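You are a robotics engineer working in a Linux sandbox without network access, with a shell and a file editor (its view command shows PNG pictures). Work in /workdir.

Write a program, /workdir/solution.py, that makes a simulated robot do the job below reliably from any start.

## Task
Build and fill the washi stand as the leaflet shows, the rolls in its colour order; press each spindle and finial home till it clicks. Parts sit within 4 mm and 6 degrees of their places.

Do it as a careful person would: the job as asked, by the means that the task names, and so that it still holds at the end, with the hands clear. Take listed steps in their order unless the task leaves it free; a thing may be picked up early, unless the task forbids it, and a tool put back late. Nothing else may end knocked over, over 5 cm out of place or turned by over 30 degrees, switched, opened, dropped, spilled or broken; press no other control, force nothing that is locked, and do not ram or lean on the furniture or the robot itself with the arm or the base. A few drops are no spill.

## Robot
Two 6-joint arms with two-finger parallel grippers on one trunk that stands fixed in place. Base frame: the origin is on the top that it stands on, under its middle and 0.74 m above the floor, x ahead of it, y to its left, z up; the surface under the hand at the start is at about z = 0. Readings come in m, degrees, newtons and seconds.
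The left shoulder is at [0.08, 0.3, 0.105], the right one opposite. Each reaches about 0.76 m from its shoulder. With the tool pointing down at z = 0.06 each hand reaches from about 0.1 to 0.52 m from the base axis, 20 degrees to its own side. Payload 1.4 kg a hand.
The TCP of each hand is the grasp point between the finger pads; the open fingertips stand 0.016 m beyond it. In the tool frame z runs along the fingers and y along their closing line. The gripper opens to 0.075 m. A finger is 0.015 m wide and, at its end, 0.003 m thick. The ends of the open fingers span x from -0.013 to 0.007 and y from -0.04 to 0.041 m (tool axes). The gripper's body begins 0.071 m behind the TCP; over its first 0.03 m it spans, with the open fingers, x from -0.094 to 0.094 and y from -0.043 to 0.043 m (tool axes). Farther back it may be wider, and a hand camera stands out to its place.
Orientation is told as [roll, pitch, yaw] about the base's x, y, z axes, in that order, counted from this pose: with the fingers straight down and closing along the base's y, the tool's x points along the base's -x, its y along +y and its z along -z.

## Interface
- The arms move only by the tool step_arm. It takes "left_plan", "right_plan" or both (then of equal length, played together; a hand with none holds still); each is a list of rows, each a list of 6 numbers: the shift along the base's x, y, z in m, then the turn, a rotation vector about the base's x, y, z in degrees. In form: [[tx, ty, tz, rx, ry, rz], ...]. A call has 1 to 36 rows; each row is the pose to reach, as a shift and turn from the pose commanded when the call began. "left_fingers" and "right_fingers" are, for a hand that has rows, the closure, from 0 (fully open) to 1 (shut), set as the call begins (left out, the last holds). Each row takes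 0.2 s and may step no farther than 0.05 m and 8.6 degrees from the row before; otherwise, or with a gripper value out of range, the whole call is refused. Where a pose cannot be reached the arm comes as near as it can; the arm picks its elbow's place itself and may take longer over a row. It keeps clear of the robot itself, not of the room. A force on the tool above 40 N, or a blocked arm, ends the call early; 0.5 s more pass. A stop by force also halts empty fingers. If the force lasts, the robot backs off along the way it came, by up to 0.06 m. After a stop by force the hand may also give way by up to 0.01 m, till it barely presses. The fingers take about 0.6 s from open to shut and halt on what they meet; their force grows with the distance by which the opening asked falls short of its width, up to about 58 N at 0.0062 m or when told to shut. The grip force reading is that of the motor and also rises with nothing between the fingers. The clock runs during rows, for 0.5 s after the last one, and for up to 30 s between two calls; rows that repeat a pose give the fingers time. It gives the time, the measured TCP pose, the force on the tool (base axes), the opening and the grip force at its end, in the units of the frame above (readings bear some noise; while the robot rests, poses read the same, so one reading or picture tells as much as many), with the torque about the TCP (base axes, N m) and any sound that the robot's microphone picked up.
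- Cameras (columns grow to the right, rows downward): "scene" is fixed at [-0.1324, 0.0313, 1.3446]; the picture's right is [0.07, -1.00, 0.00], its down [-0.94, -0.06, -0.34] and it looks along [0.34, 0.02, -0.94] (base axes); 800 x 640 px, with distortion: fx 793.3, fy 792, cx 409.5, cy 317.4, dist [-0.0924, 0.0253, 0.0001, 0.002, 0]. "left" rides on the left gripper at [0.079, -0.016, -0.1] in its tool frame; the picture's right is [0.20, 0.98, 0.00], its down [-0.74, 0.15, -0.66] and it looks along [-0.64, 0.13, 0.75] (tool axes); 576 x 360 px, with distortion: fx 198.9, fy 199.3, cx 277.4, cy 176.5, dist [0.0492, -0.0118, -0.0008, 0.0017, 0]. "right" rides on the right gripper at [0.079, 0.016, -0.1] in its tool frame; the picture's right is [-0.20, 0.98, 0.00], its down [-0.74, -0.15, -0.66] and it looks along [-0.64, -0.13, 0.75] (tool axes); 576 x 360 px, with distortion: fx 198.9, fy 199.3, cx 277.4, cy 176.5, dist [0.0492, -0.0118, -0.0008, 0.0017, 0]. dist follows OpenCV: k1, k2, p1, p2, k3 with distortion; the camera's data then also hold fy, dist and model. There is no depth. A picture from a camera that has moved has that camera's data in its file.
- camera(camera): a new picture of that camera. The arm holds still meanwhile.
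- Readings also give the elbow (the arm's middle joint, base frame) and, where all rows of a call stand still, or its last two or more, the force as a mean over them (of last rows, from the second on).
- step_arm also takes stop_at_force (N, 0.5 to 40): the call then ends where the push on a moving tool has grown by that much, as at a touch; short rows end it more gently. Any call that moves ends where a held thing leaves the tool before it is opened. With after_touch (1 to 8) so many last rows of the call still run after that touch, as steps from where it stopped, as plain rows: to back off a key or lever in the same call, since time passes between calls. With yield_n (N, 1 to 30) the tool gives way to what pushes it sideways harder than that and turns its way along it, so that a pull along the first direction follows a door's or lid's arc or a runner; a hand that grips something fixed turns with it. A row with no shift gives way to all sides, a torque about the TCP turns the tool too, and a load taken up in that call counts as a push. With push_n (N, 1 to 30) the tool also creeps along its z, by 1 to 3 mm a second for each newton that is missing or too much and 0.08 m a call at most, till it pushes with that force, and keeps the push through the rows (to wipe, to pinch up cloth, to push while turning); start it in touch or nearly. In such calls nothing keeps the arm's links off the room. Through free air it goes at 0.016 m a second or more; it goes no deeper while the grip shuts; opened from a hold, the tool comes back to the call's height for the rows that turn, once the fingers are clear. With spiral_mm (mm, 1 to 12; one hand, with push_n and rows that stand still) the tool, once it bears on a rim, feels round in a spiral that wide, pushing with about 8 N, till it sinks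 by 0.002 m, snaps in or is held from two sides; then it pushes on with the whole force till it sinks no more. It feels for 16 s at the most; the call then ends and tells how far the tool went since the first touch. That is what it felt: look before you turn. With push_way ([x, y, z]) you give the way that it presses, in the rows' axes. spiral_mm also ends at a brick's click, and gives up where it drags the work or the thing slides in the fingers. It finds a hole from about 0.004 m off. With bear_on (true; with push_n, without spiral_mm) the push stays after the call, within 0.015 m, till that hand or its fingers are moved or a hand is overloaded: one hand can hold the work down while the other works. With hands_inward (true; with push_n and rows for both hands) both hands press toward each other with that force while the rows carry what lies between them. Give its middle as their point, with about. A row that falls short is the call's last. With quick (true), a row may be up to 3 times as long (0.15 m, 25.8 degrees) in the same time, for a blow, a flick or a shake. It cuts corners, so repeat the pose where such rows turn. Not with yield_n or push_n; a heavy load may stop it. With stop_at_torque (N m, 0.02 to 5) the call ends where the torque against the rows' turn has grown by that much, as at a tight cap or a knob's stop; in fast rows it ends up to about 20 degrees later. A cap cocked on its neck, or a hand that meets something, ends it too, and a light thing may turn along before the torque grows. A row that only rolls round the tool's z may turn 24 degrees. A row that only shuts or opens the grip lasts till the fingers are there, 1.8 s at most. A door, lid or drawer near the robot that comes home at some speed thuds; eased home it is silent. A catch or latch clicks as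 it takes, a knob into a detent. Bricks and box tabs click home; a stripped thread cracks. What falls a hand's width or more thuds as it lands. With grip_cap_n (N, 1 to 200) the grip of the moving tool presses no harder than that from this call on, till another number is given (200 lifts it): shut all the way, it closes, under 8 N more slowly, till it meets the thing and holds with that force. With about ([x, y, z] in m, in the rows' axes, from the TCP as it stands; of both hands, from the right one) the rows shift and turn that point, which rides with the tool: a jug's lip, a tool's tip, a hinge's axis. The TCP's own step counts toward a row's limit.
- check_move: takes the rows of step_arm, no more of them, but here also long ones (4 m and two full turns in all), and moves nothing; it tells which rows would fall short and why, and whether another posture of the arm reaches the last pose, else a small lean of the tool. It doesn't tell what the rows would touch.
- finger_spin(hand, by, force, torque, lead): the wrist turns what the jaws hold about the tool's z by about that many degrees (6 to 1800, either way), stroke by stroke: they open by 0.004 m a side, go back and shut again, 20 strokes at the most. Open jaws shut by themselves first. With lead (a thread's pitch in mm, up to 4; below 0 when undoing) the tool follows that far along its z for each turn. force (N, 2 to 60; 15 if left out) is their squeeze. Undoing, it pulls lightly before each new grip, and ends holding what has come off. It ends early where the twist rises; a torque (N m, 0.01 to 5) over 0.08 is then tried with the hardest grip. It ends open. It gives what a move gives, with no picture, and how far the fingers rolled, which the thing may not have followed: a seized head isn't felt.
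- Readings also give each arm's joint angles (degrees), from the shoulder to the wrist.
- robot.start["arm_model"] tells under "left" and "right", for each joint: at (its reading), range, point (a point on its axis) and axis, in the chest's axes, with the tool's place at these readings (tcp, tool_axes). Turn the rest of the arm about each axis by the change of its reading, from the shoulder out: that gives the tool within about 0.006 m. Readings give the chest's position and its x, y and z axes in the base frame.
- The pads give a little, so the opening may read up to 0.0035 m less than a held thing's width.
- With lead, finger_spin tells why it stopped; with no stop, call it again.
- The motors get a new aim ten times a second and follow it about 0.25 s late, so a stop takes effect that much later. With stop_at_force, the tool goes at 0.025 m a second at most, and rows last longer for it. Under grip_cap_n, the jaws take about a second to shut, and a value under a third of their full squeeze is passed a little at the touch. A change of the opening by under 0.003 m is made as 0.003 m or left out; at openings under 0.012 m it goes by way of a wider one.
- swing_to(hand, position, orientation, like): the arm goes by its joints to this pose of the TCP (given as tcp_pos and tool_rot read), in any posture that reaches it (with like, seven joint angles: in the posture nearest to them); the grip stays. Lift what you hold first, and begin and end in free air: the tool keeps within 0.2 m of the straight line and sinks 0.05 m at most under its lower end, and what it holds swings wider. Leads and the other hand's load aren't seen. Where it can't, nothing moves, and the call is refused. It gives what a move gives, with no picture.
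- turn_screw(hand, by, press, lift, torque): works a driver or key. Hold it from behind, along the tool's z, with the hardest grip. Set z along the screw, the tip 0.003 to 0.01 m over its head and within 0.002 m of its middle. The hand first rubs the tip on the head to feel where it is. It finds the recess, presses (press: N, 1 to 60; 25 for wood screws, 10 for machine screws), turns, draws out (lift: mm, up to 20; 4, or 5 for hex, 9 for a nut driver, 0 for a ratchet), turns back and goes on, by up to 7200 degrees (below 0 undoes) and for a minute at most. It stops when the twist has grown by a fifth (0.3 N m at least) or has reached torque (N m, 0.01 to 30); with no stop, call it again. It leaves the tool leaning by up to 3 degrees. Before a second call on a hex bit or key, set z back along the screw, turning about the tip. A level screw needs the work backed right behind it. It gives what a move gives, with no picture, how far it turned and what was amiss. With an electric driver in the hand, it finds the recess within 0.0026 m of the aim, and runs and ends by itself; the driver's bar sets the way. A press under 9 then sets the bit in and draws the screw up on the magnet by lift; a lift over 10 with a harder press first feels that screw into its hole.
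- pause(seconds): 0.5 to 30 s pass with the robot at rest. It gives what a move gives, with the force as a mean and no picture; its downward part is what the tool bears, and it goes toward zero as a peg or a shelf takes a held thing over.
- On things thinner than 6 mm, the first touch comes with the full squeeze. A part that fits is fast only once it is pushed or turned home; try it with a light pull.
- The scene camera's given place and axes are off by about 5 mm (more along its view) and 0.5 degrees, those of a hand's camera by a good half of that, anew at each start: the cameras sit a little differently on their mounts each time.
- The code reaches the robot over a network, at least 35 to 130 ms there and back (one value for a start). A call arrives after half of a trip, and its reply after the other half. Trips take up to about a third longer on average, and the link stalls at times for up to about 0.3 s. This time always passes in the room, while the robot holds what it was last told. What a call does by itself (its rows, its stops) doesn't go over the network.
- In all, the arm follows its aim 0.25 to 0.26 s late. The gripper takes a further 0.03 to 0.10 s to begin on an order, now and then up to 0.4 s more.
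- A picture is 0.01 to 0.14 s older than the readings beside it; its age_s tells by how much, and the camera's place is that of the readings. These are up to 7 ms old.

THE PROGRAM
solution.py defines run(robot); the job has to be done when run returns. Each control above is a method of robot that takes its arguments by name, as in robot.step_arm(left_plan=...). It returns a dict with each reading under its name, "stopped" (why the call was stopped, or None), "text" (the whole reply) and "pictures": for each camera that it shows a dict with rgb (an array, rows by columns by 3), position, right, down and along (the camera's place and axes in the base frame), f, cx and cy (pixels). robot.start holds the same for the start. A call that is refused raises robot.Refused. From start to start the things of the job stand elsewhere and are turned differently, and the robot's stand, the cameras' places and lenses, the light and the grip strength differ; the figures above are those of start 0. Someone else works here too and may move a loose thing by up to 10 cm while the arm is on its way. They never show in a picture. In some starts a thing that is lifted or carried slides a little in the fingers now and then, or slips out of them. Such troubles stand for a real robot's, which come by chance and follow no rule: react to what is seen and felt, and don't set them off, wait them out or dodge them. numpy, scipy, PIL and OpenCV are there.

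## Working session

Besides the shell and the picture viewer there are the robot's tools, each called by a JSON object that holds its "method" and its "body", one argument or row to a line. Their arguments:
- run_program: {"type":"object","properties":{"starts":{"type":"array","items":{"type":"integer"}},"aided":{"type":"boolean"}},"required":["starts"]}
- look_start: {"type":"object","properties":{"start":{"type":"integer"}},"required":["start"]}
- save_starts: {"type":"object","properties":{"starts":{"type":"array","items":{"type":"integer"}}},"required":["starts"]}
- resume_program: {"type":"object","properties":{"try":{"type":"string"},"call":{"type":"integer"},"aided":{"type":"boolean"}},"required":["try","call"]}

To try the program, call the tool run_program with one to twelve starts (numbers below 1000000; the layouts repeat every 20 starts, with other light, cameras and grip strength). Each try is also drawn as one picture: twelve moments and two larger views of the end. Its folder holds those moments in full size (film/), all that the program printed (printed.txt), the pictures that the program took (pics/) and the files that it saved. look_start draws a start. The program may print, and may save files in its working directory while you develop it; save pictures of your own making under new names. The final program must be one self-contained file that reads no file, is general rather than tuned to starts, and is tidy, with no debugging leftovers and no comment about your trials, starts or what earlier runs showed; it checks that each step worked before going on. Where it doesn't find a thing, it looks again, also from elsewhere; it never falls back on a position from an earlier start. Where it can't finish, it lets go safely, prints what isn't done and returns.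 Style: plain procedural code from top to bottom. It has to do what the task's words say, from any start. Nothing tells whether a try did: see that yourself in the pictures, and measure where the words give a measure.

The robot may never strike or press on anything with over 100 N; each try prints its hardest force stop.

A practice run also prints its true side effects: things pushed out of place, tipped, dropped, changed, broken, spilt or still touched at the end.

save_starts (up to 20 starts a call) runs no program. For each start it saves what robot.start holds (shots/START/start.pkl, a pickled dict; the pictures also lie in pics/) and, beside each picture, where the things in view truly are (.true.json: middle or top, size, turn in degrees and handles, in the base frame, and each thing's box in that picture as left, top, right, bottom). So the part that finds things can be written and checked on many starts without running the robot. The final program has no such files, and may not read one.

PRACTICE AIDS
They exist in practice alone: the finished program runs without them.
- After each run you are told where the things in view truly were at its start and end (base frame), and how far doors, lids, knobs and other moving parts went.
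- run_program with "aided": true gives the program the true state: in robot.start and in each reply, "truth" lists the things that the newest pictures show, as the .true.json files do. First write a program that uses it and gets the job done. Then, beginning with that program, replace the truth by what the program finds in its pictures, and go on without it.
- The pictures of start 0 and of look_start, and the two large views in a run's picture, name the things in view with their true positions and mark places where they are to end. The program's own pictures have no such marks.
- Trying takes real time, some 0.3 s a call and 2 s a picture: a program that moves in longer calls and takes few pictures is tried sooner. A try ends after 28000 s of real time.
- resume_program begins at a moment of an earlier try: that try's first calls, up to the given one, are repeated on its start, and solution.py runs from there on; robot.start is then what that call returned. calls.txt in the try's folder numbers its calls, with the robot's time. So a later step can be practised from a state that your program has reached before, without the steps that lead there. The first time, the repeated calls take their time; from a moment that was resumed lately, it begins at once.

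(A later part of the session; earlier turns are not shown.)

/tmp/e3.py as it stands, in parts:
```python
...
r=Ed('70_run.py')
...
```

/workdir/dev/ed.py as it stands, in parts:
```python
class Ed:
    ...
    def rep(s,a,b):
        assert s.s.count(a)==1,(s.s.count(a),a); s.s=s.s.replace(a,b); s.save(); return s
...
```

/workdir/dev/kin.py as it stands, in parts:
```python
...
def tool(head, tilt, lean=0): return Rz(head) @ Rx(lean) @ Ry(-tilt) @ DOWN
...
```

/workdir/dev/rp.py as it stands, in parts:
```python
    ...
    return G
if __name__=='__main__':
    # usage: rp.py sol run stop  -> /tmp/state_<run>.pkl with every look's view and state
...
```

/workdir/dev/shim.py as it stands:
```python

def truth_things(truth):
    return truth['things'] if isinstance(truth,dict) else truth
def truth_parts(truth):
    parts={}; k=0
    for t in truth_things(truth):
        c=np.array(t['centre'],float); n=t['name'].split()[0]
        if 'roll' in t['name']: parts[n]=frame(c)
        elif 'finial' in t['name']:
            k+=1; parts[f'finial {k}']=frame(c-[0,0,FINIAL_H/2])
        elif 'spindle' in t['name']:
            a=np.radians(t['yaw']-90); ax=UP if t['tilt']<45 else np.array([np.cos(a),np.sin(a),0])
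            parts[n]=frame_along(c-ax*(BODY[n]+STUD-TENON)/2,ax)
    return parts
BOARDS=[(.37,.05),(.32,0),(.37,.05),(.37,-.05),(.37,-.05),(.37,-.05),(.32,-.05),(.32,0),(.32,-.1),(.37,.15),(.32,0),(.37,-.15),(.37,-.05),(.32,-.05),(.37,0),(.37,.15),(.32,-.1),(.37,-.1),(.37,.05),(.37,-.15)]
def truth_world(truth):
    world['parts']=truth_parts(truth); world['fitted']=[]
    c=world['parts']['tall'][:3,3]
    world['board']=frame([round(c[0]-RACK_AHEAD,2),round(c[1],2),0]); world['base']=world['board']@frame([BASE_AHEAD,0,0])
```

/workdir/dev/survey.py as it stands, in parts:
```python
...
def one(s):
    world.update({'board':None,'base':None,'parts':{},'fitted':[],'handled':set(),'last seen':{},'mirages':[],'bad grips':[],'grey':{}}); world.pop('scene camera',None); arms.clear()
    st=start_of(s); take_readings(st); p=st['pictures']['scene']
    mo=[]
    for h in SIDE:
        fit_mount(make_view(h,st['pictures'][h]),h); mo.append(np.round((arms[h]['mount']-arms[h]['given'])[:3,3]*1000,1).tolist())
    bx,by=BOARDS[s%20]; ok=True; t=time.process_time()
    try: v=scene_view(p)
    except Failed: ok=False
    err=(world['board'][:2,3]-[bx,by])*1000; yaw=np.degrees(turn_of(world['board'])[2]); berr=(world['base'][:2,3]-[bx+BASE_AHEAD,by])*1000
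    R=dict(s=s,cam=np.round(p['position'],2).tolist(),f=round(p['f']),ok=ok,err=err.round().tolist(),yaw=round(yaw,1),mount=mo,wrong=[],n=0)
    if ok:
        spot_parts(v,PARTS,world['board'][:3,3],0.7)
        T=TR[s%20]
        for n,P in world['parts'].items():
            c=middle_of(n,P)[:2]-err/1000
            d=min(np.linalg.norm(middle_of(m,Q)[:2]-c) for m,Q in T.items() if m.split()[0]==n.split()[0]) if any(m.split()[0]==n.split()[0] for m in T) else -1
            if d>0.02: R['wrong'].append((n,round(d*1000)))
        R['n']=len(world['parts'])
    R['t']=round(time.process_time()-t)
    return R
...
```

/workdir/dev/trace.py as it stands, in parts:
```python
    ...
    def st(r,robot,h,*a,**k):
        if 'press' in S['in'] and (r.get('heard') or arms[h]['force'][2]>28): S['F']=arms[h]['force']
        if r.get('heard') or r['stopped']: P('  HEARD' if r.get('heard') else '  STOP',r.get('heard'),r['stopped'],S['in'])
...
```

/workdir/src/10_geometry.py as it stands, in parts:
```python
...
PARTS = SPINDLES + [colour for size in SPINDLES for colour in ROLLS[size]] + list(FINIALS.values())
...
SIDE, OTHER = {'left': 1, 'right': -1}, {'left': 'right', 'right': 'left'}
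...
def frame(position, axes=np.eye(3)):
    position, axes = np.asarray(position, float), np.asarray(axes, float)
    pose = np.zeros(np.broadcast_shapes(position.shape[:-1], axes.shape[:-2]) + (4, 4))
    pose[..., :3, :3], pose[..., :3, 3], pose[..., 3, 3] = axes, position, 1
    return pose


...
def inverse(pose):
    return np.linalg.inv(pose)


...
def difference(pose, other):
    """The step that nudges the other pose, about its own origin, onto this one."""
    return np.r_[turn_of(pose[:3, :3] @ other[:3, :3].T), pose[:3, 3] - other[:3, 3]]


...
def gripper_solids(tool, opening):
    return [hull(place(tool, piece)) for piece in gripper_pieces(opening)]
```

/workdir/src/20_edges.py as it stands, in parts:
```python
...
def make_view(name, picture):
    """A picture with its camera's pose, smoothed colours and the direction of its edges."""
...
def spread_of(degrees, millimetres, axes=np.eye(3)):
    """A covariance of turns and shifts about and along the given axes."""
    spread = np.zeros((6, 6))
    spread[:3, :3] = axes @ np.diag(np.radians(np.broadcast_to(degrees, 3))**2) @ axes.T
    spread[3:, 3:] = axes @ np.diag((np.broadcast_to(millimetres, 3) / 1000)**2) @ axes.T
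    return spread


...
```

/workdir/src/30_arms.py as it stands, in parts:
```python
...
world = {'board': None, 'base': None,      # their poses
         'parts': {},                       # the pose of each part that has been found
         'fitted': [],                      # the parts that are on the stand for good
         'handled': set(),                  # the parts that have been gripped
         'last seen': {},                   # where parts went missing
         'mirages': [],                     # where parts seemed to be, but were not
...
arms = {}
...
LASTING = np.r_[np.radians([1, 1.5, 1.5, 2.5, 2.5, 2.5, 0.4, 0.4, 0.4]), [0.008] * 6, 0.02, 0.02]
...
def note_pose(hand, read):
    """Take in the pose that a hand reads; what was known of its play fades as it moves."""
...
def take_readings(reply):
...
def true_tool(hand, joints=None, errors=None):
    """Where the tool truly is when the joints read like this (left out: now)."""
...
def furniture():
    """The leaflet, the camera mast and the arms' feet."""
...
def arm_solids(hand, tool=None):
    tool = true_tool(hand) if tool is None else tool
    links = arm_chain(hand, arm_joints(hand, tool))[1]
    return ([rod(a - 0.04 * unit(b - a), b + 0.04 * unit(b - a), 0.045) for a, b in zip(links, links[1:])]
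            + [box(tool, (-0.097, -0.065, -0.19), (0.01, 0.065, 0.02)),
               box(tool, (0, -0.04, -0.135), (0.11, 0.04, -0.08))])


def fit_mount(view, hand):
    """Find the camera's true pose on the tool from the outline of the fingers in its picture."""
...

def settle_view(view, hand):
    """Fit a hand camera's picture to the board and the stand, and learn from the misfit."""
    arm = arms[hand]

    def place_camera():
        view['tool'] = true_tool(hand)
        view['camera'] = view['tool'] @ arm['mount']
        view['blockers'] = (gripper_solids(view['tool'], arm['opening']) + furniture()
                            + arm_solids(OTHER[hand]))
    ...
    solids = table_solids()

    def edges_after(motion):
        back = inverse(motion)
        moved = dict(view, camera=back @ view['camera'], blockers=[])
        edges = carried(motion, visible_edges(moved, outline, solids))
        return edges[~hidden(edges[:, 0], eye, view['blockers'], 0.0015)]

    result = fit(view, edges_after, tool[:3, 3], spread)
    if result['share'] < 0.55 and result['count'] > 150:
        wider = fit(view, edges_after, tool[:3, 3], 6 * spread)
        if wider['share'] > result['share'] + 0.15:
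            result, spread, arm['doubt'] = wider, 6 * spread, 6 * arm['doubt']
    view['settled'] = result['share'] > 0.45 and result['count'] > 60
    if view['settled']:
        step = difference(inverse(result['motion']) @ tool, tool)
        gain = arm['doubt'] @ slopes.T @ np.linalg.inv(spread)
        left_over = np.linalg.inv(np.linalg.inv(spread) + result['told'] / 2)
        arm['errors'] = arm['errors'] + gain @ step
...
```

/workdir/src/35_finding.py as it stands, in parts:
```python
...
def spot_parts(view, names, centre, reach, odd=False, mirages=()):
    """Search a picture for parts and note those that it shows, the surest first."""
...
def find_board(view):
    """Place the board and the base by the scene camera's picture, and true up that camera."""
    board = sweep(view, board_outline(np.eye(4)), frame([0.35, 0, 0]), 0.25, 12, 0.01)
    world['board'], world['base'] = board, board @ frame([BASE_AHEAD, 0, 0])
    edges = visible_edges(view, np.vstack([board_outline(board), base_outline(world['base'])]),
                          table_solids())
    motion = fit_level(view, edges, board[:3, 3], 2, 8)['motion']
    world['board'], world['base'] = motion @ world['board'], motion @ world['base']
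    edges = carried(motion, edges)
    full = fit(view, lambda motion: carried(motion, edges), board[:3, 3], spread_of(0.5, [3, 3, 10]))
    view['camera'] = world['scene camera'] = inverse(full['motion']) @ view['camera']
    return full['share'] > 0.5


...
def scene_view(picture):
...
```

```bash
cd /workdir; for r in runs/02[7-9]_*; do echo -n "$(basename $r) "; for h in l r; do grep -m3 "look $h" $r/trace.txt | awk '{printf "%s %s %s | ", $4,$5,$6}'; echo -n "  ##  "; done; echo " uns $(grep -c UNSETTLED $r/trace.txt)"; done
```

```text
027_start136   ##    ##   uns 
028_start136   ##    ##   uns 
029_start156 634/0.82 3.0d 16.3mm | 668/0.84 0.3d 4.4mm | 658/0.81 0.5d 3.1mm |   ##  562/0.77 1.5d 5.6mm | 658/0.80 0.3d 1.8mm | 675/0.78 0.5d 2.0mm |   ##   uns 0
029_start176 540/0.78 3.0d 16.8mm | 629/0.79 0.3d 1.4mm | 540/0.74 0.4d 3.3mm |   ##  558/0.75 1.4d 14.9mm | 637/0.79 0.4d 4.6mm | 672/0.75 0.5d 3.5mm |   ##   uns 0
029_start71 555/0.76 5.0d 7.7mm | 615/0.80 0.1d 2.1mm | 583/0.82 0.2d 0.9mm |   ##  571/0.78 1.9d 10.2mm | 576/0.86 0.4d 3.4mm | 645/0.84 0.5d 3.0mm |   ##   uns 0
029_start72   ##    ##   uns 0
029_start74 567/0.77 3.8d 5.1mm | 593/0.80 0.3d 3.2mm | 660/0.76 0.1d 0.5mm |   ##  543/0.73 2.5d 9.3mm | 662/0.77 0.3d 2.1mm | 581/0.77 0.5d 1.0mm |   ##   uns 0
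029_start75 598/0.80 4.2d 8.9mm | 676/0.81 0.2d 4.3mm | 576/0.79 0.2d 1.7mm |   ##  541/0.62 1.4d 7.6mm | 548/0.79 0.9d 3.8mm | 635/0.72 0.1d 3.1mm |   ##   uns 1
029_start77 528/0.81 3.7d 7.2mm | 599/0.84 0.3d 4.0mm | 602/0.84 0.2d 1.8mm |   ##  610/0.80 5.4d 5.9mm | 661/0.84 0.1d 3.1mm | 761/0.80 0.3d 2.6mm |   ##   uns 0
029_start78 546/0.69 1.3d 2.4mm | 662/0.82 0.7d 2.8mm | 616/0.70 0.3d 1.5mm |   ##  569/0.79 2.6d 0.6mm | 606/0.84 0.3d 2.1mm | 629/0.84 0.4d 1.7mm |   ##   uns 0
029_start80 598/0.81 2.4d 6.5mm | 665/0.83 0.4d 2.2mm | 675/0.80 0.2d 1.6mm |   ##  553/0.75 3.1d 8.7mm | 642/0.80 0.6d 3.3mm | 638/0.79 0.6d 1.8mm |   ##   uns 1
029_start81 501/0.70 4.8d 12.8mm | 653/0.81 0.5d 2.1mm | 574/0.76 0.3d 2.3mm |   ##  584/0.71 4.3d 11.1mm | 668/0.75 0.3d 4.3mm | 758/0.76 0.2d 1.9mm |   ##   uns 2
029_start93 528/0.47 5.1d 30.3mm | 646/0.78 0.5d 7.8mm | 614/0.63 0.3d 9.9mm |   ##  555/0.76 3.7d 10.6mm | 602/0.69 0.2d 4.5mm | 596/0.74 0.4d 1.0mm |   ##   uns 0
029_start99 522/0.64 6.1d 20.9mm | 656/0.78 0.7d 18.6mm | 557/0.45 1.5d 13.8mm |   ##  575/0.85 5.6d 16.0mm | 537/0.85 0.3d 4.8mm | 664/0.85 0.2d 5.0mm |   ##   uns 6grep: runs/027_start136/trace.txt: No such file or directory
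grep: runs/027_start136/trace.txt: No such file or directory
grep: runs/027_start136/trace.txt: No such file or directory
grep: runs/028_start136/trace.txt: No such file or directory
grep: runs/028_start136/trace.txt: No such file or directory
grep: runs/028_start136/trace.txt: No such file or directory
```

```bash
cd /workdir; ls runs | tr '\n' ' '; echo; ls runs/*/log.pkl | wc -l; du -sh runs; df -h /workdir | tail -1; cat dev/rec.py | head -60; cat dev/play.py; wc -l /tmp/sv?.txt
```

```text
002_start17 003_start0 004_start4 005_start0 006_start20 006_start21 006_start27 006_start29 007_start0 007_start4 008_start0 008_start17 009_start0 009_start17 010_start0 010_start17 011_start1 011_start13 011_start16 011_start19 011_start6 011_start7 012_start0 013_start16 013_start19 013_start2 013_start3 013_start4 013_start5 013_start8 013_start9 014_start10 014_start11 014_start12 014_start14 014_start15 014_start16 014_start18 014_start19 015_start16 016_start12 016_start16 016_start19 016_start39 017_start40 017_start41 017_start47 017_start51 017_start53 017_start56 017_start57 017_start58 018_start56 019_start56 020_start56 021_start56 022_start19 022_start56 023_start19 023_start56 024_start56 024_start61 024_start73 024_start76 024_start79 024_start96 025_start56 026_start116 026_start136 026_start56 026_start62 026_start63 026_start64 026_start65 026_start66 026_start67 026_start68 026_start69 026_start70 027_start136 028_start136 029_start156 029_start176 029_start71 029_start72 029_start74 029_start75 029_start77 029_start78 029_start80 029_start81 029_start93 029_start99 
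82
8.1G	runs
/dev/vda        252G   11G   71G  14% /

import pickle, time, copy
np.set_printoptions(precision=1,suppress=True,linewidth=160)
class Rec:
    """records every reply so that a run can be replayed offline"""
    def __init__(s,robot):
        s.r=robot; s.start=robot.start; s.Refused=robot.Refused; s.f=open('log.pkl','wb'); s.n=0; pickle.dump(('start',{},robot.start),s.f)
    def __getattr__(s,name):
        def call(**kw):
            r=getattr(s.r,name)(**kw); s.n+=1; pickle.dump((name,kw,r),s.f); s.f.flush(); s.last=r
            if 'truth' in r and r['truth']: s.truth=r['truth']
            return r
        return call
def overlay(view,edges,scale=2,colour=(255,0,255),im=None):
    if im is None: im=cv2.resize(np.clip(view['image'],0,255).astype(np.uint8),None,fx=scale,fy=scale,interpolation=cv2.INTER_CUBIC)
    for u,v in project(view,edges[:,0]): cv2.circle(im,(int(round((u+.5)*scale-.5)),int(round((v+.5)*scale-.5))),1 if scale>2 else 0,colour,-1)
    return im
"""replay a recorded run through the current code: returns recorded replies whatever is asked"""
class Done(Exception): pass
class Play:
    replays=True
    class Refused(Exception): pass
    def __init__(s,run,stop=10**9): s.L=log_of(run); s.start=s.L[0][2]; s.n=0; s.stop=stop; s.truth=s.start.get('truth'); s.last=s.start
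    def __getattr__(s,name):
        def call(**kw):
            if s.n+1>=min(len(s.L),s.stop+1): raise Done('end')
            s.n+=1; n,k,r=s.L[s.n]
            if n!=name: raise Done(f'diverged at {s.n}: {name} vs {n}')
            s.last=r
            if r.get('truth'): s.truth=r['truth']
            return r
        return call
   57 /tmp/sv1.txt
   57 /tmp/sv2.txt
  114 total
```

```bash
cd /workdir; export OMP_NUM_THREADS=1 OPENBLAS_NUM_THREADS=1; cat > dev/calset.py <<'E'
exec(open('/workdir/dev/load.py').read())
import os
out={}
for p in sorted(glob.glob('/workdir/runs/*/log.pkl')):
    run=p.split('/')[-2]
    if int(run[:3])<11: continue
    L=[]
    with open(p,'rb') as f:
        looks={'left':[],'right':[]}; st=None; last=None; n=0
        while True:
            try: name,kw,r=pickle.load(f)
            except Exception: break
            if name=='start': st=r
            if 'left_width' in r: last={h:r[h+'_width'] for h in SIDE}; reads={k:v for k,v in r.items() if k.startswith(('left_','right_'))}
            if name=='camera' and kw['camera']!='scene' and len(looks[kw['camera']])<4:
                looks[kw['camera']].append((n,reads,r['pictures'][kw['camera']]))
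            n+=1
            if all(len(v)>=4 for v in looks.values()): break
    if st is None or st.get('t',0)>1 or 'scene' not in st.get('pictures',{}): continue
    s=int(run.split('start')[1])
    if any(k.endswith(f'_start{s}') for k in out): continue
    out[run]=1
    pickle.dump((st,looks),open(f'/tmp/cal_{run}.pkl','wb'))
    print(run,{h:[x[0] for x in v] for h,v in looks.items()})
E
python3 dev/calset.py
```

```text
011_start1 {'left': [14, 16, 18, 20], 'right': [5, 7, 9, 11]}
011_start13 {'left': [14, 16, 18, 20], 'right': [5, 7, 9, 11]}
011_start16 {'left': [14, 16, 18, 20], 'right': [5, 7, 9, 11]}
011_start19 {'left': [14, 16, 18, 20], 'right': [5, 7, 9, 11]}
011_start6 {'left': [5, 7, 9, 11], 'right': [55, 57, 59, 61]}
011_start7 {'left': [14, 16, 18, 20], 'right': [5, 7, 9, 11]}
013_start2 {'left': [5, 7, 9, 11], 'right': [50, 52, 54, 56]}
013_start3 {'left': [14, 16, 18, 20], 'right': [5, 7, 9, 11]}
013_start4 {'left': [52, 54, 56, 58], 'right': [5, 7, 9, 11]}
013_start5 {'left': [14, 16, 18, 20], 'right': [5, 7, 9, 11]}
013_start8 {'left': [14, 16, 18, 20], 'right': [5, 7, 9, 11]}
013_start9 {'left': [5, 7, 9, 11], 'right': [18, 20, 22, 24]}
014_start10 {'left': [95, 97, 99, 101], 'right': [5, 7, 9, 11]}
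014_start11 {'left': [14, 16, 18, 20], 'right': [5, 7, 9, 11]}
014_start12 {'left': [14, 16, 18, 20], 'right': [5, 7, 9, 11]}
014_start14 {'left': [5, 7, 9, 11], 'right': [53, 55, 57, 59]}
014_start15 {'left': [5, 7, 9, 11], 'right': [34, 36, 38, 40]}
014_start18 {'left': [14, 16, 18, 20], 'right': [5, 7, 9, 11]}
016_start39 {'left': [14, 16, 18, 20], 'right': [5, 7, 9, 11]}
017_start40 {'left': [42, 44, 46, 49], 'right': [5, 7, 9, 11]}
017_start41 {'left': [5, 7, 9, 11], 'right': [186, 188, 190, 192]}
017_start47 {'left': [14, 16, 18, 20], 'right': [5, 7, 9, 11]}
017_start51 {'left': [14, 16, 18, 20], 'right': [5, 7, 9, 11]}
017_start53 {'left': [14, 16, 18, 20], 'right': [5, 7, 9, 11]}
017_start56 {'left': [46, 48, 50, 53], 'right': [5, 7, 9, 11]}
017_start57 {'left': [14, 16, 18, 21], 'right': [5, 7, 9, 11]}
017_start58 {'left': [5, 7, 9, 11], 'right': [35, 37, 39, 41]}
024_start61 {'left': [5, 7, 9, 11], 'right': [82, 84, 86, 88]}
024_start73 {'left': [14, 16, 18, 20], 'right': [5, 7, 9, 11]}
024_start76 {'left': [14, 16, 18, 20], 'right': [5, 7, 9, 11]}
024_start79 {'left': [14, 16, 18, 20], 'right': [5, 7, 9, 11]}
024_start96 {'left': [14, 16, 18, 20], 'right': [5, 7, 9, 11]}
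026_start116 {'left': [14, 16, 18, 20], 'right': [5, 7, 9, 11]}
026_start136 {'left': [70, 72, 74, 76], 'right': [5, 7, 9, 11]}
026_start62 {'left': [5, 7, 9, 11], 'right': [51, 53, 55, 57]}
026_start63 {'left': [14, 16, 18, 20], 'right': [5, 7, 9, 11]}
026_start64 {'left': [59, 61, 63, 65], 'right': [5, 7, 9, 11]}
026_start65 {'left': [14, 16, 18, 20], 'right': [5, 7, 9, 11]}
026_start66 {'left': [14, 16, 18, 20], 'right': [5, 7, 9, 11]}
026_start67 {'left': [5, 7, 9, 11], 'right': [14, 16, 18, 22]}
026_start68 {'left': [14, 16, 18, 22], 'right': [5, 7, 9, 11]}
026_start69 {'left': [5, 7, 9, 11], 'right': [18, 20, 22, 24]}
026_start70 {'left': [103, 105, 107, 109], 'right': [5, 7, 9, 11]}
029_start156 {'left': [57, 59, 61, 65], 'right': [5, 7, 9, 11]}
029_start176 {'left': [14, 16, 18, 20], 'right': [5, 7, 9, 11]}
029_start71 {'left': [34, 36, 38, 42], 'right': [5, 7, 9, 11]}
029_start72 {'left': [], 'right': []}
029_start74 {'left': [14, 16, 18, 20], 'right': [5, 7, 9, 11]}
029_start75 {'left': [5, 7, 9, 11], 'right': [36, 38, 40, 42]}
029_start77 {'left': [5, 7, 9, 11], 'right': [56, 58, 60, 62]}
029_start78 {'left': [5, 7, 9, 11], 'right': [32, 34, 36, 38]}
029_start80 {'left': [34, 36, 38, 42], 'right': [5, 7, 9, 11]}
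029_start81 {'left': [5, 7, 9, 11], 'right': [89, 91, 93, 95]}
029_start93 {'left': [14, 16, 18, 20], 'right': [5, 7, 9, 11]}
029_start99 {'left': [14, 16, 18, 20], 'right': [5, 7, 9, 11]}
```

```bash
cd /workdir; export OMP_NUM_THREADS=1 OPENBLAS_NUM_THREADS=1; cat > dev/calrun.py <<'E'
"""calibration looks of many runs through the current settle_view; usage: calrun.py PATTERN [patch.py]"""
exec(open('/workdir/dev/load.py').read())
import os,copy
if len(sys.argv)>2: exec(open(sys.argv[2]).read())
def prep(p):
    c=p.replace('/cal_','/calw_')
    st,looks=pickle.load(open(p,'rb'))
    if not os.path.exists(c):
        world.update({'board':None,'base':None,'parts':{},'fitted':[],'handled':set(),'last seen':{},'mirages':[],'bad grips':[],'grey':{}}); world.pop('scene camera',None); arms.clear()
        take_readings(st)
        for h in SIDE: fit_mount(make_view(h,st['pictures'][h]),h)
        v=scene_view(st['pictures']['scene']); spot_parts(v,PARTS,world['board'][:3,3],0.7)
        pickle.dump((world,arms),open(c,'wb'))
    w,a=pickle.load(open(c,'rb')); world.clear(); world.update(w); arms.clear(); arms.update(a)
    return looks
F=fit; fits=[]
def fit(*a,**k):
    r=F(*a,**k); fits.append(r); return r
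def one(p):
    looks=prep(p); out=''
    for h in SIDE:
        t=time.process_time(); views=[]
        for k,(n,reads,pic) in enumerate(looks[h][:3]):
            take_readings(reads); v=make_view(h,pic); note_pose(h,v['camera']@inverse(arms[h]['given']))
            before=true_tool(h); fits.clear(); settle_view(v,h); d=difference(true_tool(h),before)
            out+=f" {max(r['share'] for r in fits):.2f}/{np.linalg.norm(d[3:])*1000:4.1f}"+('' if v['settled'] else 'U')
        out+=f'  t{time.process_time()-t:.0f} |'
    print(p[9:-4].ljust(14),out,flush=True)
if __name__=='__main__':
    for p in sorted(glob.glob('/tmp/cal_0*.pkl'))[eval('slice('+sys.argv[1]+')')]: one(p)
E
cat /tmp/bash_jobs.1000/c7912fbb6df1/rc; wc -l /tmp/sv?.txt; python3 dev/calrun.py -2,None
```

```text
   60 /tmp/sv1.txt
   60 /tmp/sv2.txt
  120 total
029_start93     0.47/29.5 0.78/ 7.7 0.63/ 9.9  t1 | 0.76/10.5 0.69/ 4.5 0.74/ 1.0  t1 |
029_start99     0.64/12.5 0.78/18.5 0.45/13.2  t1 | 0.85/15.8 0.85/ 4.8 0.85/ 4.9  t0 |cat: /tmp/bash_jobs.1000/c7912fbb6df1/rc: No such file or directory
```

```bash
cd /workdir; export OMP_NUM_THREADS=1 OPENBLAS_NUM_THREADS=1; cat > /tmp/e1.py <<'E'
import sys; sys.argv=sys.argv[:1]
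__name__='x'
exec(open('/workdir/dev/calrun.py').read())
for run in ('029_start93','029_start99'):
    looks=prep(f'/tmp/cal_{run}.pkl'); h='left'
    n,reads,pic=looks[h][0]; take_readings(reads); v=make_view(h,pic); note_pose(h,v['camera']@inverse(arms[h]['given']))
    got=[]
    def fit(view,ea,pivot,spread):
        got.append((ea,pivot,spread)); return F(view,ea,pivot,spread)
    a0=copy.deepcopy(arms[h]); settle_view(v,h); arms[h]=a0
    v['tool']=true_tool(h); v['camera']=v['tool']@arms[h]['mount']; v['blockers']=gripper_solids(v['tool'],a0['opening'])+furniture()+arm_solids(OTHER[h])
    ea,pivot,spread=got[0]
    print(run,'sigma',np.degrees(np.sqrt(np.diag(spread)[:3])),np.sqrt(np.diag(spread)[3:])*1000)
    first=F(v,ea,pivot,spread)
    for a in (-0.04,-0.02,0,0.02,0.04):
        S=frame(a*world['board'][:3,1])
        for M,sp in ((S,spread),(S@first['motion'],spread_of(1,5))):
            t=time.process_time(); r=F(v,lambda m:ea(m@M),pivot,sp); st=difference(r['motion']@M@frame(pivot),frame(pivot))
            print(a,r['count'],f"{r['share']:.2f} {r['merit']:.2f}",np.degrees(st[:3]),st[3:]*1000,f"chi {np.sqrt(st@np.linalg.solve(spread,st)):.1f} t{time.process_time()-t:.1f}")
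E
python3 /tmp/e1.py
```

```text
029_start93 sigma [3.15 2.76 2.74] [15.17 15.96 15.88]
-0.04 524 0.57 0.71 [-3.16 -4.02  0.36] [ -9.47 -32.25   6.45] chi 3.0 t0.2
-0.04 479 0.44 0.51 [-2.94 -4.1   0.28] [ -9.13 -58.3    5.98] chi 4.6 t0.1
-0.02 526 0.56 0.72 [-2.86 -3.63  0.4 ] [ -8.79 -32.71   7.86] chi 2.9 t0.2
-0.02 525 0.56 0.71 [-2.95 -3.91  0.4 ] [ -9.14 -32.85   6.53] chi 3.0 t0.1
0 524 0.47 0.64 [-3.27 -3.5   0.01] [ -8.98 -26.93   8.98] chi 2.6 t0.1
0 525 0.56 0.71 [-3.29 -4.14  0.32] [ -9.73 -31.95   6.04] chi 3.1 t0.1
0.02 532 0.45 0.54 [-3.33 -3.97  0.17] [ -9.53 -22.5    6.44] chi 2.6 t0.2
0.02 526 0.56 0.71 [-3.2  -4.01  0.35] [ -9.49 -32.04   6.53] chi 3.0 t0.1
0.04 532 0.42 0.47 [-3.89 -4.   -0.21] [ -9.83 -11.27   6.59] chi 2.5 t0.2
0.04 539 0.41 0.39 [-3.87 -4.64  0.23] [-10.33   6.58   2.2 ] chi 3.2 t0.1
029_start99 sigma [3.18 2.73 2.74] [15.67 15.93 18.06]
-0.04 509 0.48 0.47 [1.77 5.76 0.48] [  5.64 -43.74 -10.67] chi 4.6 t0.2
-0.04 509 0.49 0.47 [1.87 5.88 0.54] [  5.83 -43.97 -10.15] chi 4.7 t0.1
-0.02 519 0.47 0.52 [2.64 6.16 0.7 ] [  6.49 -10.87  -8.74] chi 3.4 t0.2
-0.02 518 0.45 0.50 [3.04 6.31 0.76] [  6.95 -21.04  -9.07] chi 3.9 t0.1
0 524 0.50 0.53 [2.48 6.1  0.67] [ 6.35 -6.33 -8.69] chi 3.1 t0.2
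0 524 0.50 0.53 [2.66 6.23 0.76] [ 6.5  -6.65 -8.04] chi 3.3 t0.1
0.02 522 0.64 0.64 [1.58 5.72 0.43] [ 5.52 17.71 -8.75] chi 2.9 t0.2
0.02 521 0.64 0.64 [1.65 5.78 0.46] [ 5.6  17.37 -8.51] chi 2.9 t0.1
0.04 523 0.64 0.64 [1.54 5.69 0.4 ] [ 5.51 17.94 -8.93] chi 2.8 t0.2
0.04 522 0.65 0.65 [1.62 5.87 0.58] [ 5.3  19.28 -7.31] chi 2.9 t0.1
```

```bash
cd /workdir; grep -H UNSETTLED runs/0{17,24,26,29}_*/trace.txt 2>/dev/null | sed 's/runs\///; s/trace.txt//' | awk '{split($4,a,"/"); if (a[1]>100) print}' | cut -c1-130; echo; cat runs/0{26,29}_*/trace.txt | grep " look " | awk '{split($4,a,"/"); if (a[1]>150) printf "%.1f\n", int(a[2]*20)/20*10}' | sort -n | uniq -c; wc -l /tmp/sv?.txt
```

```text
026_start70/:[15]    look r 397/0.44 1.0d 4.8mm stand 0/0.00 UNSETTLED
029_start99/:[97]    look l 206/0.39 3.1d 29.4mm stand 0/0.00 UNSETTLED
029_start99/:[116]    look l 433/0.50 1.7d 37.0mm stand 277/0.33 UNSETTLED
029_start99/:[138]    look l 428/0.46 1.6d 36.9mm stand 241/0.36 UNSETTLED
029_start99/:[162]    look l 432/0.50 1.6d 36.4mm stand 289/0.33 UNSETTLED

      1 3.5
      1 4.0
      6 4.5
     19 5.0
     45 5.5
     78 6.0
    112 6.5
    235 7.0
    379 7.5
    663 8.0
    486 8.5
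    236 9.0
    185 9.5
     53 10.0
   68 /tmp/sv1.txt
   68 /tmp/sv2.txt
  136 total
```

```bash
cd /workdir; export OMP_NUM_THREADS=1 OPENBLAS_NUM_THREADS=1; sleep 240; cat /tmp/bash_jobs.1000/c7912fbb6df1/rc; cat /tmp/sv1.txt /tmp/sv2.txt | python3 -c "
import sys,json
n=0
for l in sys.stdin:
    R=json.loads(l); n+=1
    if 'crash' in R: print(R); continue
    odd = not (-0.25<R['cam'][0]<0.25 and abs(R['cam'][1])<0.5 and R['cam'][2]>0.75)
    if odd or not R['ok'] or R['wrong'] or max(map(abs,R['err']))>15 or R['n']<11: print(R['s'],R['s']%20,R['cam'],R['f'],R['ok'],R['err'],R['yaw'],R['wrong'],R['n'],R['t'])
print(n)
"
```

```text
0
72 12 [-0.09, -0.02, 0.63] 340 True [6.0, -1.0] -0.6 [] 14 12
1004 4 [-0.33, -1.52, 0.68] 793 True [12.0, -9.0] -0.3 [] 9 14
1015 15 [-0.53, -0.64, 0.8] 793 True [10.0, 17.0] 0.3 [] 11 16
1019 19 [-0.04, -0.94, 0.45] 758 True [10.0, -1.0] -0.2 [] 12 12
1029 9 [-0.14, -0.47, 0.73] 737 True [2.0, -5.0] 0.1 [] 14 13
1030 10 [-0.3, -0.62, 0.43] 726 True [6.0, 20.0] -0.4 [['yellow', 20]] 9 13
1051 11 [-0.69, -1.65, 1.46] 793 True [-31.0, -0.0] 0.0 [] 8 12
1053 13 [-0.28, -0.15, 1.36] 793 True [8.0, -4.0] -0.3 [] 15 15
1055 15 [-0.22, -0.92, 1.39] 793 True [10.0, -4.0] 0.3 [] 11 16
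1069 9 [-0.43, -0.58, 0.95] 793 True [7.0, 13.0] -0.1 [] 14 17
1071 11 [-0.18, 0.31, 0.9] 715 True [19.0, -4.0] 0.1 [] 14 15
1072 12 [0.06, 0.16, 1.02] 660 True [-24.0, -7.0] 0.0 [] 15 12
1081 1 [0.02, -0.1, 1.04] 727 True [7.0, 10.0] -0.1 [['short', 52]] 14 11
1095 15 [-0.33, -0.61, 1.02] 793 True [5.0, 6.0] 0.2 [] 11 16
1099 19 [-0.28, -1.16, 0.65] 793 True [16.0, 5.0] -0.3 [] 12 13
1107 7 [-0.35, -1.05, 1.34] 793 True [-6.0, 2.0] 0.3 [] 12 10
1109 9 [-0.1, -0.63, 1.12] 793 True [-17.0, -2.0] -0.4 [] 14 13
1111 11 [-0.46, -1.0, 0.82] 793 True [11.0, 8.0] -0.3 [] 11 15
1119 19 [-0.09, -0.02, 0.63] 455 True [-1.0, -2.0] -0.6 [] 13 11
1129 9 [-0.41, -0.54, 1.0] 793 True [-7.0, -9.0] -0.1 [] 14 15
1131 11 [-0.58, -1.08, 0.44] 793 True [32.0, 8.0] -1.1 [['short', 288], ['white', 242]] 12 16
1135 15 [-0.37, -1.12, 1.09] 793 True [-30.0, -22.0] 0.2 [] 11 14
1139 19 [-0.21, -1.25, 0.48] 793 True [5.0, -14.0] 0.0 [] 11 13
1146 6 [-0.26, 0.42, 0.76] 784 True [-1.0, -5.0] -0.1 [] 15 13
1149 9 [-0.24, -0.47, 0.63] 681 True [2.0, -6.0] 0.2 [] 15 18
160
```

```bash
cd /workdir; export OMP_NUM_THREADS=1 OPENBLAS_NUM_THREADS=1; (python3 dev/calrun.py 0,None,2 > /tmp/c0a.txt 2>&1 &); python3 dev/calrun.py 1,None,2 > /tmp/c0b.txt 2>&1; sleep 15; sort /tmp/c0a.txt /tmp/c0b.txt
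```

```text
011_start1      0.59/20.5 0.80/ 5.0 0.70/ 3.4  t0 | 0.62/15.8 0.65/ 6.6 0.74/ 4.0  t0 |
011_start13     0.71/22.6 0.82/ 5.7 0.76/ 7.9  t0 | 0.80/ 3.8 0.80/ 1.8 0.84/ 2.0  t0 |
011_start16     0.78/20.3 0.84/ 2.9 0.71/ 2.1  t1 | 0.75/11.7 0.75/ 3.9 0.75/ 2.2  t0 |
011_start19     0.66/29.6 0.82/ 7.4 0.71/ 4.5  t1 | 0.82/22.4 0.80/ 4.1 0.81/ 5.4  t1 |
011_start6      0.79/ 9.0 0.80/ 2.4 0.75/ 2.3  t1 | 0.75/ 4.4 0.82/ 2.5 0.76/ 0.9  t0 |
011_start7      0.81/ 3.9 0.81/ 0.7 0.79/ 2.0  t1 | 0.80/15.1 0.70/ 4.0 0.79/ 0.7  t0 |
013_start2      0.74/17.5 0.82/ 4.3 0.80/ 4.0  t1 | 0.81/15.3 0.79/ 6.9 0.80/ 4.3  t1 |
013_start3      0.78/ 4.2 0.84/ 2.9 0.82/ 2.1  t0 | 0.76/11.8 0.80/ 3.0 0.77/ 1.8  t0 |
013_start4      0.73/ 8.3 0.77/ 3.9 0.74/ 1.7  t1 | 0.73/11.2 0.74/ 2.6 0.77/ 1.3  t0 |
013_start5      0.81/12.3 0.84/ 2.0 0.81/ 3.0  t1 | 0.72/ 6.3 0.74/ 2.7 0.82/ 3.2  t0 |
013_start8      0.82/ 4.3 0.85/ 2.8 0.80/ 1.8  t1 | 0.78/11.2 0.81/ 2.7 0.83/ 2.9  t0 |
013_start9      0.81/25.5 0.85/ 6.1 0.80/ 1.7  t1 | 0.63/26.2 0.79/ 6.8 0.80/ 2.8  t1 |
014_start10     0.78/ 3.1 0.78/ 3.6 0.78/ 1.1  t1 | 0.80/ 8.3 0.80/ 3.8 0.77/ 2.1  t0 |
014_start11     0.72/17.0 0.80/ 4.8 0.83/ 4.8  t1 | 0.81/13.0 0.81/ 5.4 0.82/ 3.3  t0 |
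014_start12     0.79/ 9.5 0.79/ 3.2 0.80/ 0.8  t0 | 0.80/ 8.0 0.78/ 1.5 0.77/ 2.0  t0 |
014_start14     0.69/ 8.8 0.78/ 2.6 0.75/ 3.7  t1 | 0.71/ 4.5 0.78/ 1.4 0.77/ 1.4  t0 |
014_start15     0.77/14.6 0.81/ 6.4 0.78/ 1.7  t0 | 0.60/15.8 0.80/ 5.2 0.70/ 3.0  t1 |
014_start18     0.74/11.5 0.84/ 2.0 0.72/ 2.7  t1 | 0.72/11.7 0.81/ 2.8 0.80/ 3.6  t1 |
016_start39     0.69/16.9 0.88/ 7.0 0.74/ 3.5  t1 | 0.83/ 9.5 0.82/ 4.8 0.81/ 4.6  t1 |
017_start40     0.83/ 7.3 0.83/ 2.0 0.82/ 1.8  t1 | 0.77/ 5.9 0.83/ 3.3 0.83/ 1.9  t1 |
017_start41     0.63/24.0 0.80/ 7.4 0.75/ 6.4  t1 | 0.60/16.7 0.68/ 6.4 0.63/ 4.4  t0 |
017_start47     0.83/ 8.5 0.84/ 2.9 0.84/ 1.0  t1 | 0.84/19.9 0.83/ 6.3 0.81/ 1.3  t1 |
017_start51     0.71/28.2 0.79/ 7.3 0.78/ 4.3  t1 | 0.78/20.1 0.77/ 8.5 0.82/ 4.4  t1 |
017_start53     0.62/27.6 0.80/ 7.0 0.73/ 7.6  t1 | 0.74/17.8 0.79/ 4.4 0.82/ 1.8  t1 |
017_start56     0.72/23.0 0.80/ 7.0 0.74/ 1.1  t1 | 0.75/12.4 0.81/ 2.5 0.78/ 1.7  t1 |
017_start57     0.66/ 8.8 0.78/ 5.0 0.72/ 2.5  t1 | 0.79/18.6 0.82/ 4.4 0.81/ 3.7  t1 |
017_start58     0.73/ 4.6 0.82/ 2.0 0.71/ 0.9  t1 | 0.82/ 8.0 0.82/ 1.3 0.86/ 2.6  t1 |
024_start61     0.78/ 8.2 0.82/ 0.4 0.76/ 1.8  t0 | 0.70/ 6.9 0.75/ 2.8 0.78/ 2.4  t0 |
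024_start73     0.71/22.8 0.84/ 6.1 0.81/ 7.8  t1 | 0.79/ 1.3 0.79/ 2.6 0.85/ 2.3  t0 |
024_start76     0.82/ 5.2 0.78/ 3.2 0.75/ 2.9  t1 | 0.79/ 7.0 0.81/ 4.1 0.80/ 1.2  t0 |
024_start79     0.67/19.1 0.83/ 5.3 0.66/ 3.2  t1 | 0.74/15.3 0.73/ 6.1 0.78/ 6.5  t0 |
024_start96     0.71/ 3.9 0.74/ 3.1 0.68/ 1.0  t1 | 0.69/ 9.1 0.74/ 3.9 0.70/ 2.2  t1 |
026_start116    0.72/22.1 0.80/ 8.2 0.70/ 1.6  t1 | 0.71/10.4 0.78/ 1.8 0.74/ 1.2  t0 |
026_start136    0.55/17.9 0.31/ 0.0U 0.53/ 3.6  t1 | 0.76/ 7.2 0.80/ 1.8 0.78/ 0.9  t1 |
026_start62     0.78/ 5.7 0.82/ 1.5 0.80/ 1.9  t1 | 0.81/12.4 0.82/ 2.8 0.82/ 2.6  t0 |
026_start63     0.70/17.8 0.85/ 6.3 0.82/ 0.5  t1 | 0.83/19.1 0.82/ 3.5 0.79/ 2.7  t0 |
026_start64     0.80/14.7 0.76/ 2.9 0.77/ 0.9  t1 | 0.81/14.2 0.75/ 6.1 0.82/ 3.9  t1 |
026_start65     0.73/ 3.2 0.81/ 2.2 0.77/ 1.8  t1 | 0.78/ 5.5 0.80/ 1.3 0.82/ 1.0  t1 |
026_start66     0.73/13.0 0.78/ 2.5 0.74/ 3.9  t1 | 0.73/14.7 0.75/ 5.0 0.73/ 1.6  t1 |
026_start67     0.80/10.0 0.84/ 2.4 0.83/ 0.6  t1 | 0.84/ 6.1 0.81/ 2.3 0.83/ 1.4  t1 |
026_start68     0.79/11.6 0.84/ 3.9 0.77/ 3.2  t1 | 0.76/18.0 0.79/ 2.7 0.79/ 3.1  t1 |
026_start69     0.85/12.5 0.87/ 2.2 0.80/ 0.6  t1 | 0.65/14.3 0.77/ 4.5 0.83/ 3.5  t1 |
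026_start70     0.81/ 7.4 0.77/ 5.0 0.77/ 2.8  t1 | 0.78/ 6.3 0.76/ 2.6 0.75/ 2.7  t1 |
029_start156    0.79/16.6 0.81/ 4.3 0.76/ 3.2  t1 | 0.75/ 5.6 0.79/ 1.8 0.78/ 2.0  t1 |
029_start176    0.78/16.9 0.79/ 1.4 0.74/ 3.3  t1 | 0.75/14.9 0.79/ 4.6 0.75/ 3.5  t1 |
029_start71     0.75/ 7.7 0.79/ 2.1 0.81/ 0.8  t1 | 0.78/10.2 0.86/ 3.4 0.83/ 3.0  t1 |
029_start72      t0 |  t0 |
029_start74     0.77/ 5.1 0.79/ 3.3 0.76/ 0.4  t1 | 0.72/ 9.3 0.77/ 2.1 0.77/ 1.0  t1 |
029_start75     0.79/ 8.9 0.80/ 4.2 0.75/ 1.8  t1 | 0.61/ 7.7 0.75/ 3.8 0.72/ 3.0  t1 |
029_start77     0.81/ 7.2 0.84/ 4.0 0.84/ 1.8  t1 | 0.79/ 5.9 0.82/ 3.4 0.79/ 2.0  t1 |
029_start78     0.67/ 2.4 0.81/ 2.8 0.70/ 1.5  t0 | 0.81/ 0.6 0.83/ 2.1 0.83/ 1.6  t1 |
029_start80     0.81/ 6.4 0.82/ 2.3 0.80/ 1.6  t1 | 0.74/ 8.7 0.80/ 3.2 0.79/ 1.7  t1 |
029_start81     0.71/12.6 0.80/ 2.1 0.73/ 2.2  t1 | 0.65/10.1 0.66/ 3.9 0.74/ 2.2  t1 |
029_start93     0.47/29.5 0.78/ 7.7 0.63/ 9.9  t1 | 0.76/10.5 0.69/ 4.5 0.74/ 1.0  t1 |
```

```bash
cd /workdir; export OMP_NUM_THREADS=1 OPENBLAS_NUM_THREADS=1; cat dev/ed.py; cp -r src dev/bak/src_030pre; cat > /tmp/ed1.py <<'E'
exec(open('/workdir/dev/ed.py').read())
e=Ed('30_arms.py')
e.rep("""    result = fit(view, edges_after, tool[:3, 3], spread)
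    if result['share'] < 0.55 and result['count'] > 150:
""","""    def fit_from(ahead, aside):
        start = frame([ahead, aside, 0])
        found = fit(view, lambda motion: edges_after(motion @ start), tool[:3, 3], spread)
        step = difference(found['motion'] @ start @ tool, tool)
        return dict(found, motion=found['motion'] @ start,
                    worth=found['merit'] - 0.002 * step @ np.linalg.solve(spread, step))

    # A fit can settle on the wrong stretch of the board's long edges, so the first ones begin all around.
    offsets = [0] if arm['trued'] else [0, -0.02, 0.02, -0.04, 0.04]
    result = max((fit_from(ahead, aside) for ahead in offsets[:3] for aside in offsets),
                 key=lambda found: found['worth'])
    if result['share'] < 0.55 and result['count'] > 150:
""")
E
python3 /tmp/ed1.py; git diff --stat 2>/dev/null | tail -1; diff dev/bak/src_030pre/30_arms.py src/30_arms.py | head -30; sed -n '/^def difference/,/^$/p;/^def nudge/,/^$/p' src/10_geometry.py
```

```text
class Ed:
    def __init__(s,p): s.p='/workdir/src/'+p; s.s=open(s.p).read()
    def rep(s,a,b):
        assert s.s.count(a)==1,(s.s.count(a),a); s.s=s.s.replace(a,b); s.save(); return s
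    def cut(s,a,b,new=''):
        i=s.s.index(a); j=s.s.index(b,i+1) if b else len(s.s); s.s=s.s[:i]+new+s.s[j:]; s.save(); return s
    def save(s): open(s.p,'w').write(s.s)
171c171,181
<     result = fit(view, edges_after, tool[:3, 3], spread)
---
>     def fit_from(ahead, aside):
>         start = frame([ahead, aside, 0])
>         found = fit(view, lambda motion: edges_after(motion @ start), tool[:3, 3], spread)
>         step = difference(found['motion'] @ start @ tool, tool)
>         return dict(found, motion=found['motion'] @ start,
>                     worth=found['merit'] - 0.002 * step @ np.linalg.solve(spread, step))
> 
>     # A fit can settle on the wrong stretch of the board's long edges, so the first ones begin all around.
>     offsets = [0] if arm['trued'] else [0, -0.02, 0.02, -0.04, 0.04]
>     result = max((fit_from(ahead, aside) for ahead in offsets[:3] for aside in offsets),
>                  key=lambda found: found['worth'])
def nudge(step, pivot):
    """The motion that turns by step[:3] about the pivot and then shifts by step[3:]."""
    axes = turn(step[:3])
    return frame(pivot - axes @ pivot + step[3:], axes)

def difference(pose, other):
    """The step that nudges the other pose, about its own origin, onto this one."""
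    return np.r_[turn_of(pose[:3, :3] @ other[:3, :3].T), pose[:3, 3] - other[:3, 3]]
```

```bash
cd /workdir; export OMP_NUM_THREADS=1 OPENBLAS_NUM_THREADS=1; cat > /tmp/off.py <<'E'
import os
if os.environ.get('OLD'):
    s=open('/workdir/dev/bak/src_030pre/30_arms.py').read(); exec(s[s.index('def settle_view'):])
E
python3 - <<'E'
s=open('/workdir/dev/calrun.py').read()
s=s.replace("    return looks\n","    M=frame(np.r_[eval(os.environ.get('OFF','0,0')),0]/1000)\n    world['board']=M@world['board']; world['base']=M@world['base']; world['parts']={n:M@P for n,P in world['parts'].items()}\n    return looks\n")
open('/workdir/dev/calrun.py','w').write(s)
E
cat > /tmp/summ.py <<'E'
import sys,re
for f in sys.argv[1:]:
    bad=[];n=0
    for l in open(f):
        if '/' not in l or 'start136' in l: continue
        for h,part in zip('lr',l[14:].split('|')[:2]):
            x=[(float(a),float(b),u) for a,b,u in re.findall(r'([\d.]+)/ *([\d.]+)(U?)',part)]; n+=1
            if x[1][0]<0.6 or x[2][0]<0.56 or x[1][1]>15 or x[2][1]>12 or any(u for *_,u in x): bad.append(l[:13].strip()+h+part[:-5])
    print(f,n,len(bad)); [print('    ',b) for b in bad[:8]]
E
(OLD=1 OFF=-30,-22 python3 dev/calrun.py 0,None /tmp/off.py > /tmp/o1.txt 2>&1; OLD=1 OFF=0,25 python3 dev/calrun.py 0,None /tmp/off.py > /tmp/o2.txt 2>&1;  OFF=-30,-22 python3 dev/calrun.py 0,None,3 > /tmp/n1.txt 2>&1) & python3 dev/calrun.py -2,None; OFF=0,25 python3 dev/calrun.py 0,None,2 > /tmp/n2.txt 2>&1; wait; python3 /tmp/summ.py /tmp/o1.txt /tmp/o2.txt /tmp/n1.txt /tmp/n2.txt
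```

```text
029_start93     0.57/34.5 0.79/ 9.3 0.66/ 3.0  t6 | 0.77/10.5 0.70/ 4.7 0.75/ 1.4  t6 |
029_start99     0.65/20.9 0.79/ 6.0 0.75/ 4.5  t6 | 0.85/15.8 0.86/ 4.7 0.84/ 4.6  t5 |
/tmp/o1.txt 106 47
     011_start1l  0.33/ 0.0U 0.37/ 0.0U 0.74/42.8
     011_start13r 0.42/ 0.0U 0.80/39.0 0.83/17.7
     011_start19l  0.65/46.2 0.83/17.7 0.53/15.7
     011_start19r 0.27/ 0.0U 0.26/ 0.0U 0.42/ 0.0U
     011_start6r 0.35/ 0.0U 0.75/38.2 0.76/17.3
     011_start7r 0.28/ 0.0U 0.62/33.5 0.79/26.0
     013_start3r 0.31/ 0.0U 0.25/ 0.0U 0.46/ 0.0U
     013_start4r 0.32/ 0.0U 0.30/ 0.0U 0.55/41.5
/tmp/o2.txt 106 10
     011_start1l  0.55/37.2 0.80/13.4 0.70/13.9
     011_start13l  0.62/42.2 0.82/11.1 0.75/17.1
     013_start9l  0.66/43.3 0.85/13.9 0.81/12.8
     013_start9r 0.54/41.3 0.78/18.0 0.79/14.8
     017_start41l  0.57/41.5 0.80/16.2 0.73/18.1
     017_start41r 0.61/16.2 0.58/ 2.9 0.65/ 9.9
     017_start53l  0.56/42.6 0.80/16.2 0.60/13.2
     024_start73l  0.63/41.5 0.84/11.7 0.71/13.0
/tmp/n1.txt 36 5
     011_start19l  0.67/63.5 0.83/16.4 0.74/ 9.1
     016_start39l  0.70/51.7 0.89/15.6 0.75/ 7.0
     017_start56l  0.70/59.6 0.79/16.3 0.75/ 4.1
     029_start75l  0.84/44.3 0.80/16.1 0.76/ 3.1
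     029_start75r 0.65/35.0 0.73/12.4 0.72/18.3
/tmp/n2.txt 54 0
```

```bash
cd /workdir; export OMP_NUM_THREADS=1 OPENBLAS_NUM_THREADS=1; grep -l "STAND MOVED" runs/*/trace.txt | tr '\n' ' '; echo; cat > /tmp/wide.py <<'E'
LASTING[12:14]=0.016
_p=prep
def prep(p):
    r=_p(p)
    for a in arms.values(): a['doubt'][12,12]=a['doubt'][13,13]=0.016**2
    return r
E
python3 - <<'E'
s=open('/workdir/dev/calrun.py').read()
s=s.replace("if len(sys.argv)>2: exec(open(sys.argv[2]).read())\n","").replace("if __name__=='__main__':","if len(sys.argv)>2: exec(open(sys.argv[2]).read())\nif __name__=='__main__':")
open('/workdir/dev/calrun.py','w').write(s)
E
cat >> /tmp/summ.py <<'E'
    import numpy as np
    X=np.array([[float(b) for a,b in re.findall(r'([\d.]+)/ *([\d.]+)',l)] for l in open(f) if l.count('/')==6 and 'start136' not in l]).reshape(-1,3); print('   rms',np.sqrt((X**2).mean(0)).round(1))
E
(OFF=-30,-22 python3 dev/calrun.py 0,None,3 /tmp/wide.py > /tmp/n3.txt 2>&1; python3 dev/calrun.py 1,None,4 > /tmp/n5.txt 2>&1) & python3 dev/calrun.py 1,None,4 /tmp/wide.py > /tmp/n4.txt 2>&1; wait; python3 /tmp/summ.py /tmp/n1.txt /tmp/n3.txt /tmp/n5.txt /tmp/n4.txt
```

```text
runs/026_start136/trace.txt 
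/tmp/n1.txt 36 5
     011_start19l  0.67/63.5 0.83/16.4 0.74/ 9.1
     016_start39l  0.70/51.7 0.89/15.6 0.75/ 7.0
     017_start56l  0.70/59.6 0.79/16.3 0.75/ 4.1
     029_start75l  0.84/44.3 0.80/16.1 0.76/ 3.1
     029_start75r 0.65/35.0 0.73/12.4 0.72/18.3
   rms [41.9 10.9  5.9]
/tmp/n3.txt 36 1
     029_start75r 0.65/35.2 0.75/11.4 0.74/22.4
   rms [41.9  5.4  4.9]
/tmp/n5.txt 26 0
   rms [13.6  4.3  2.6]
/tmp/n4.txt 26 0
   rms [13.6  2.7  2.3]
```

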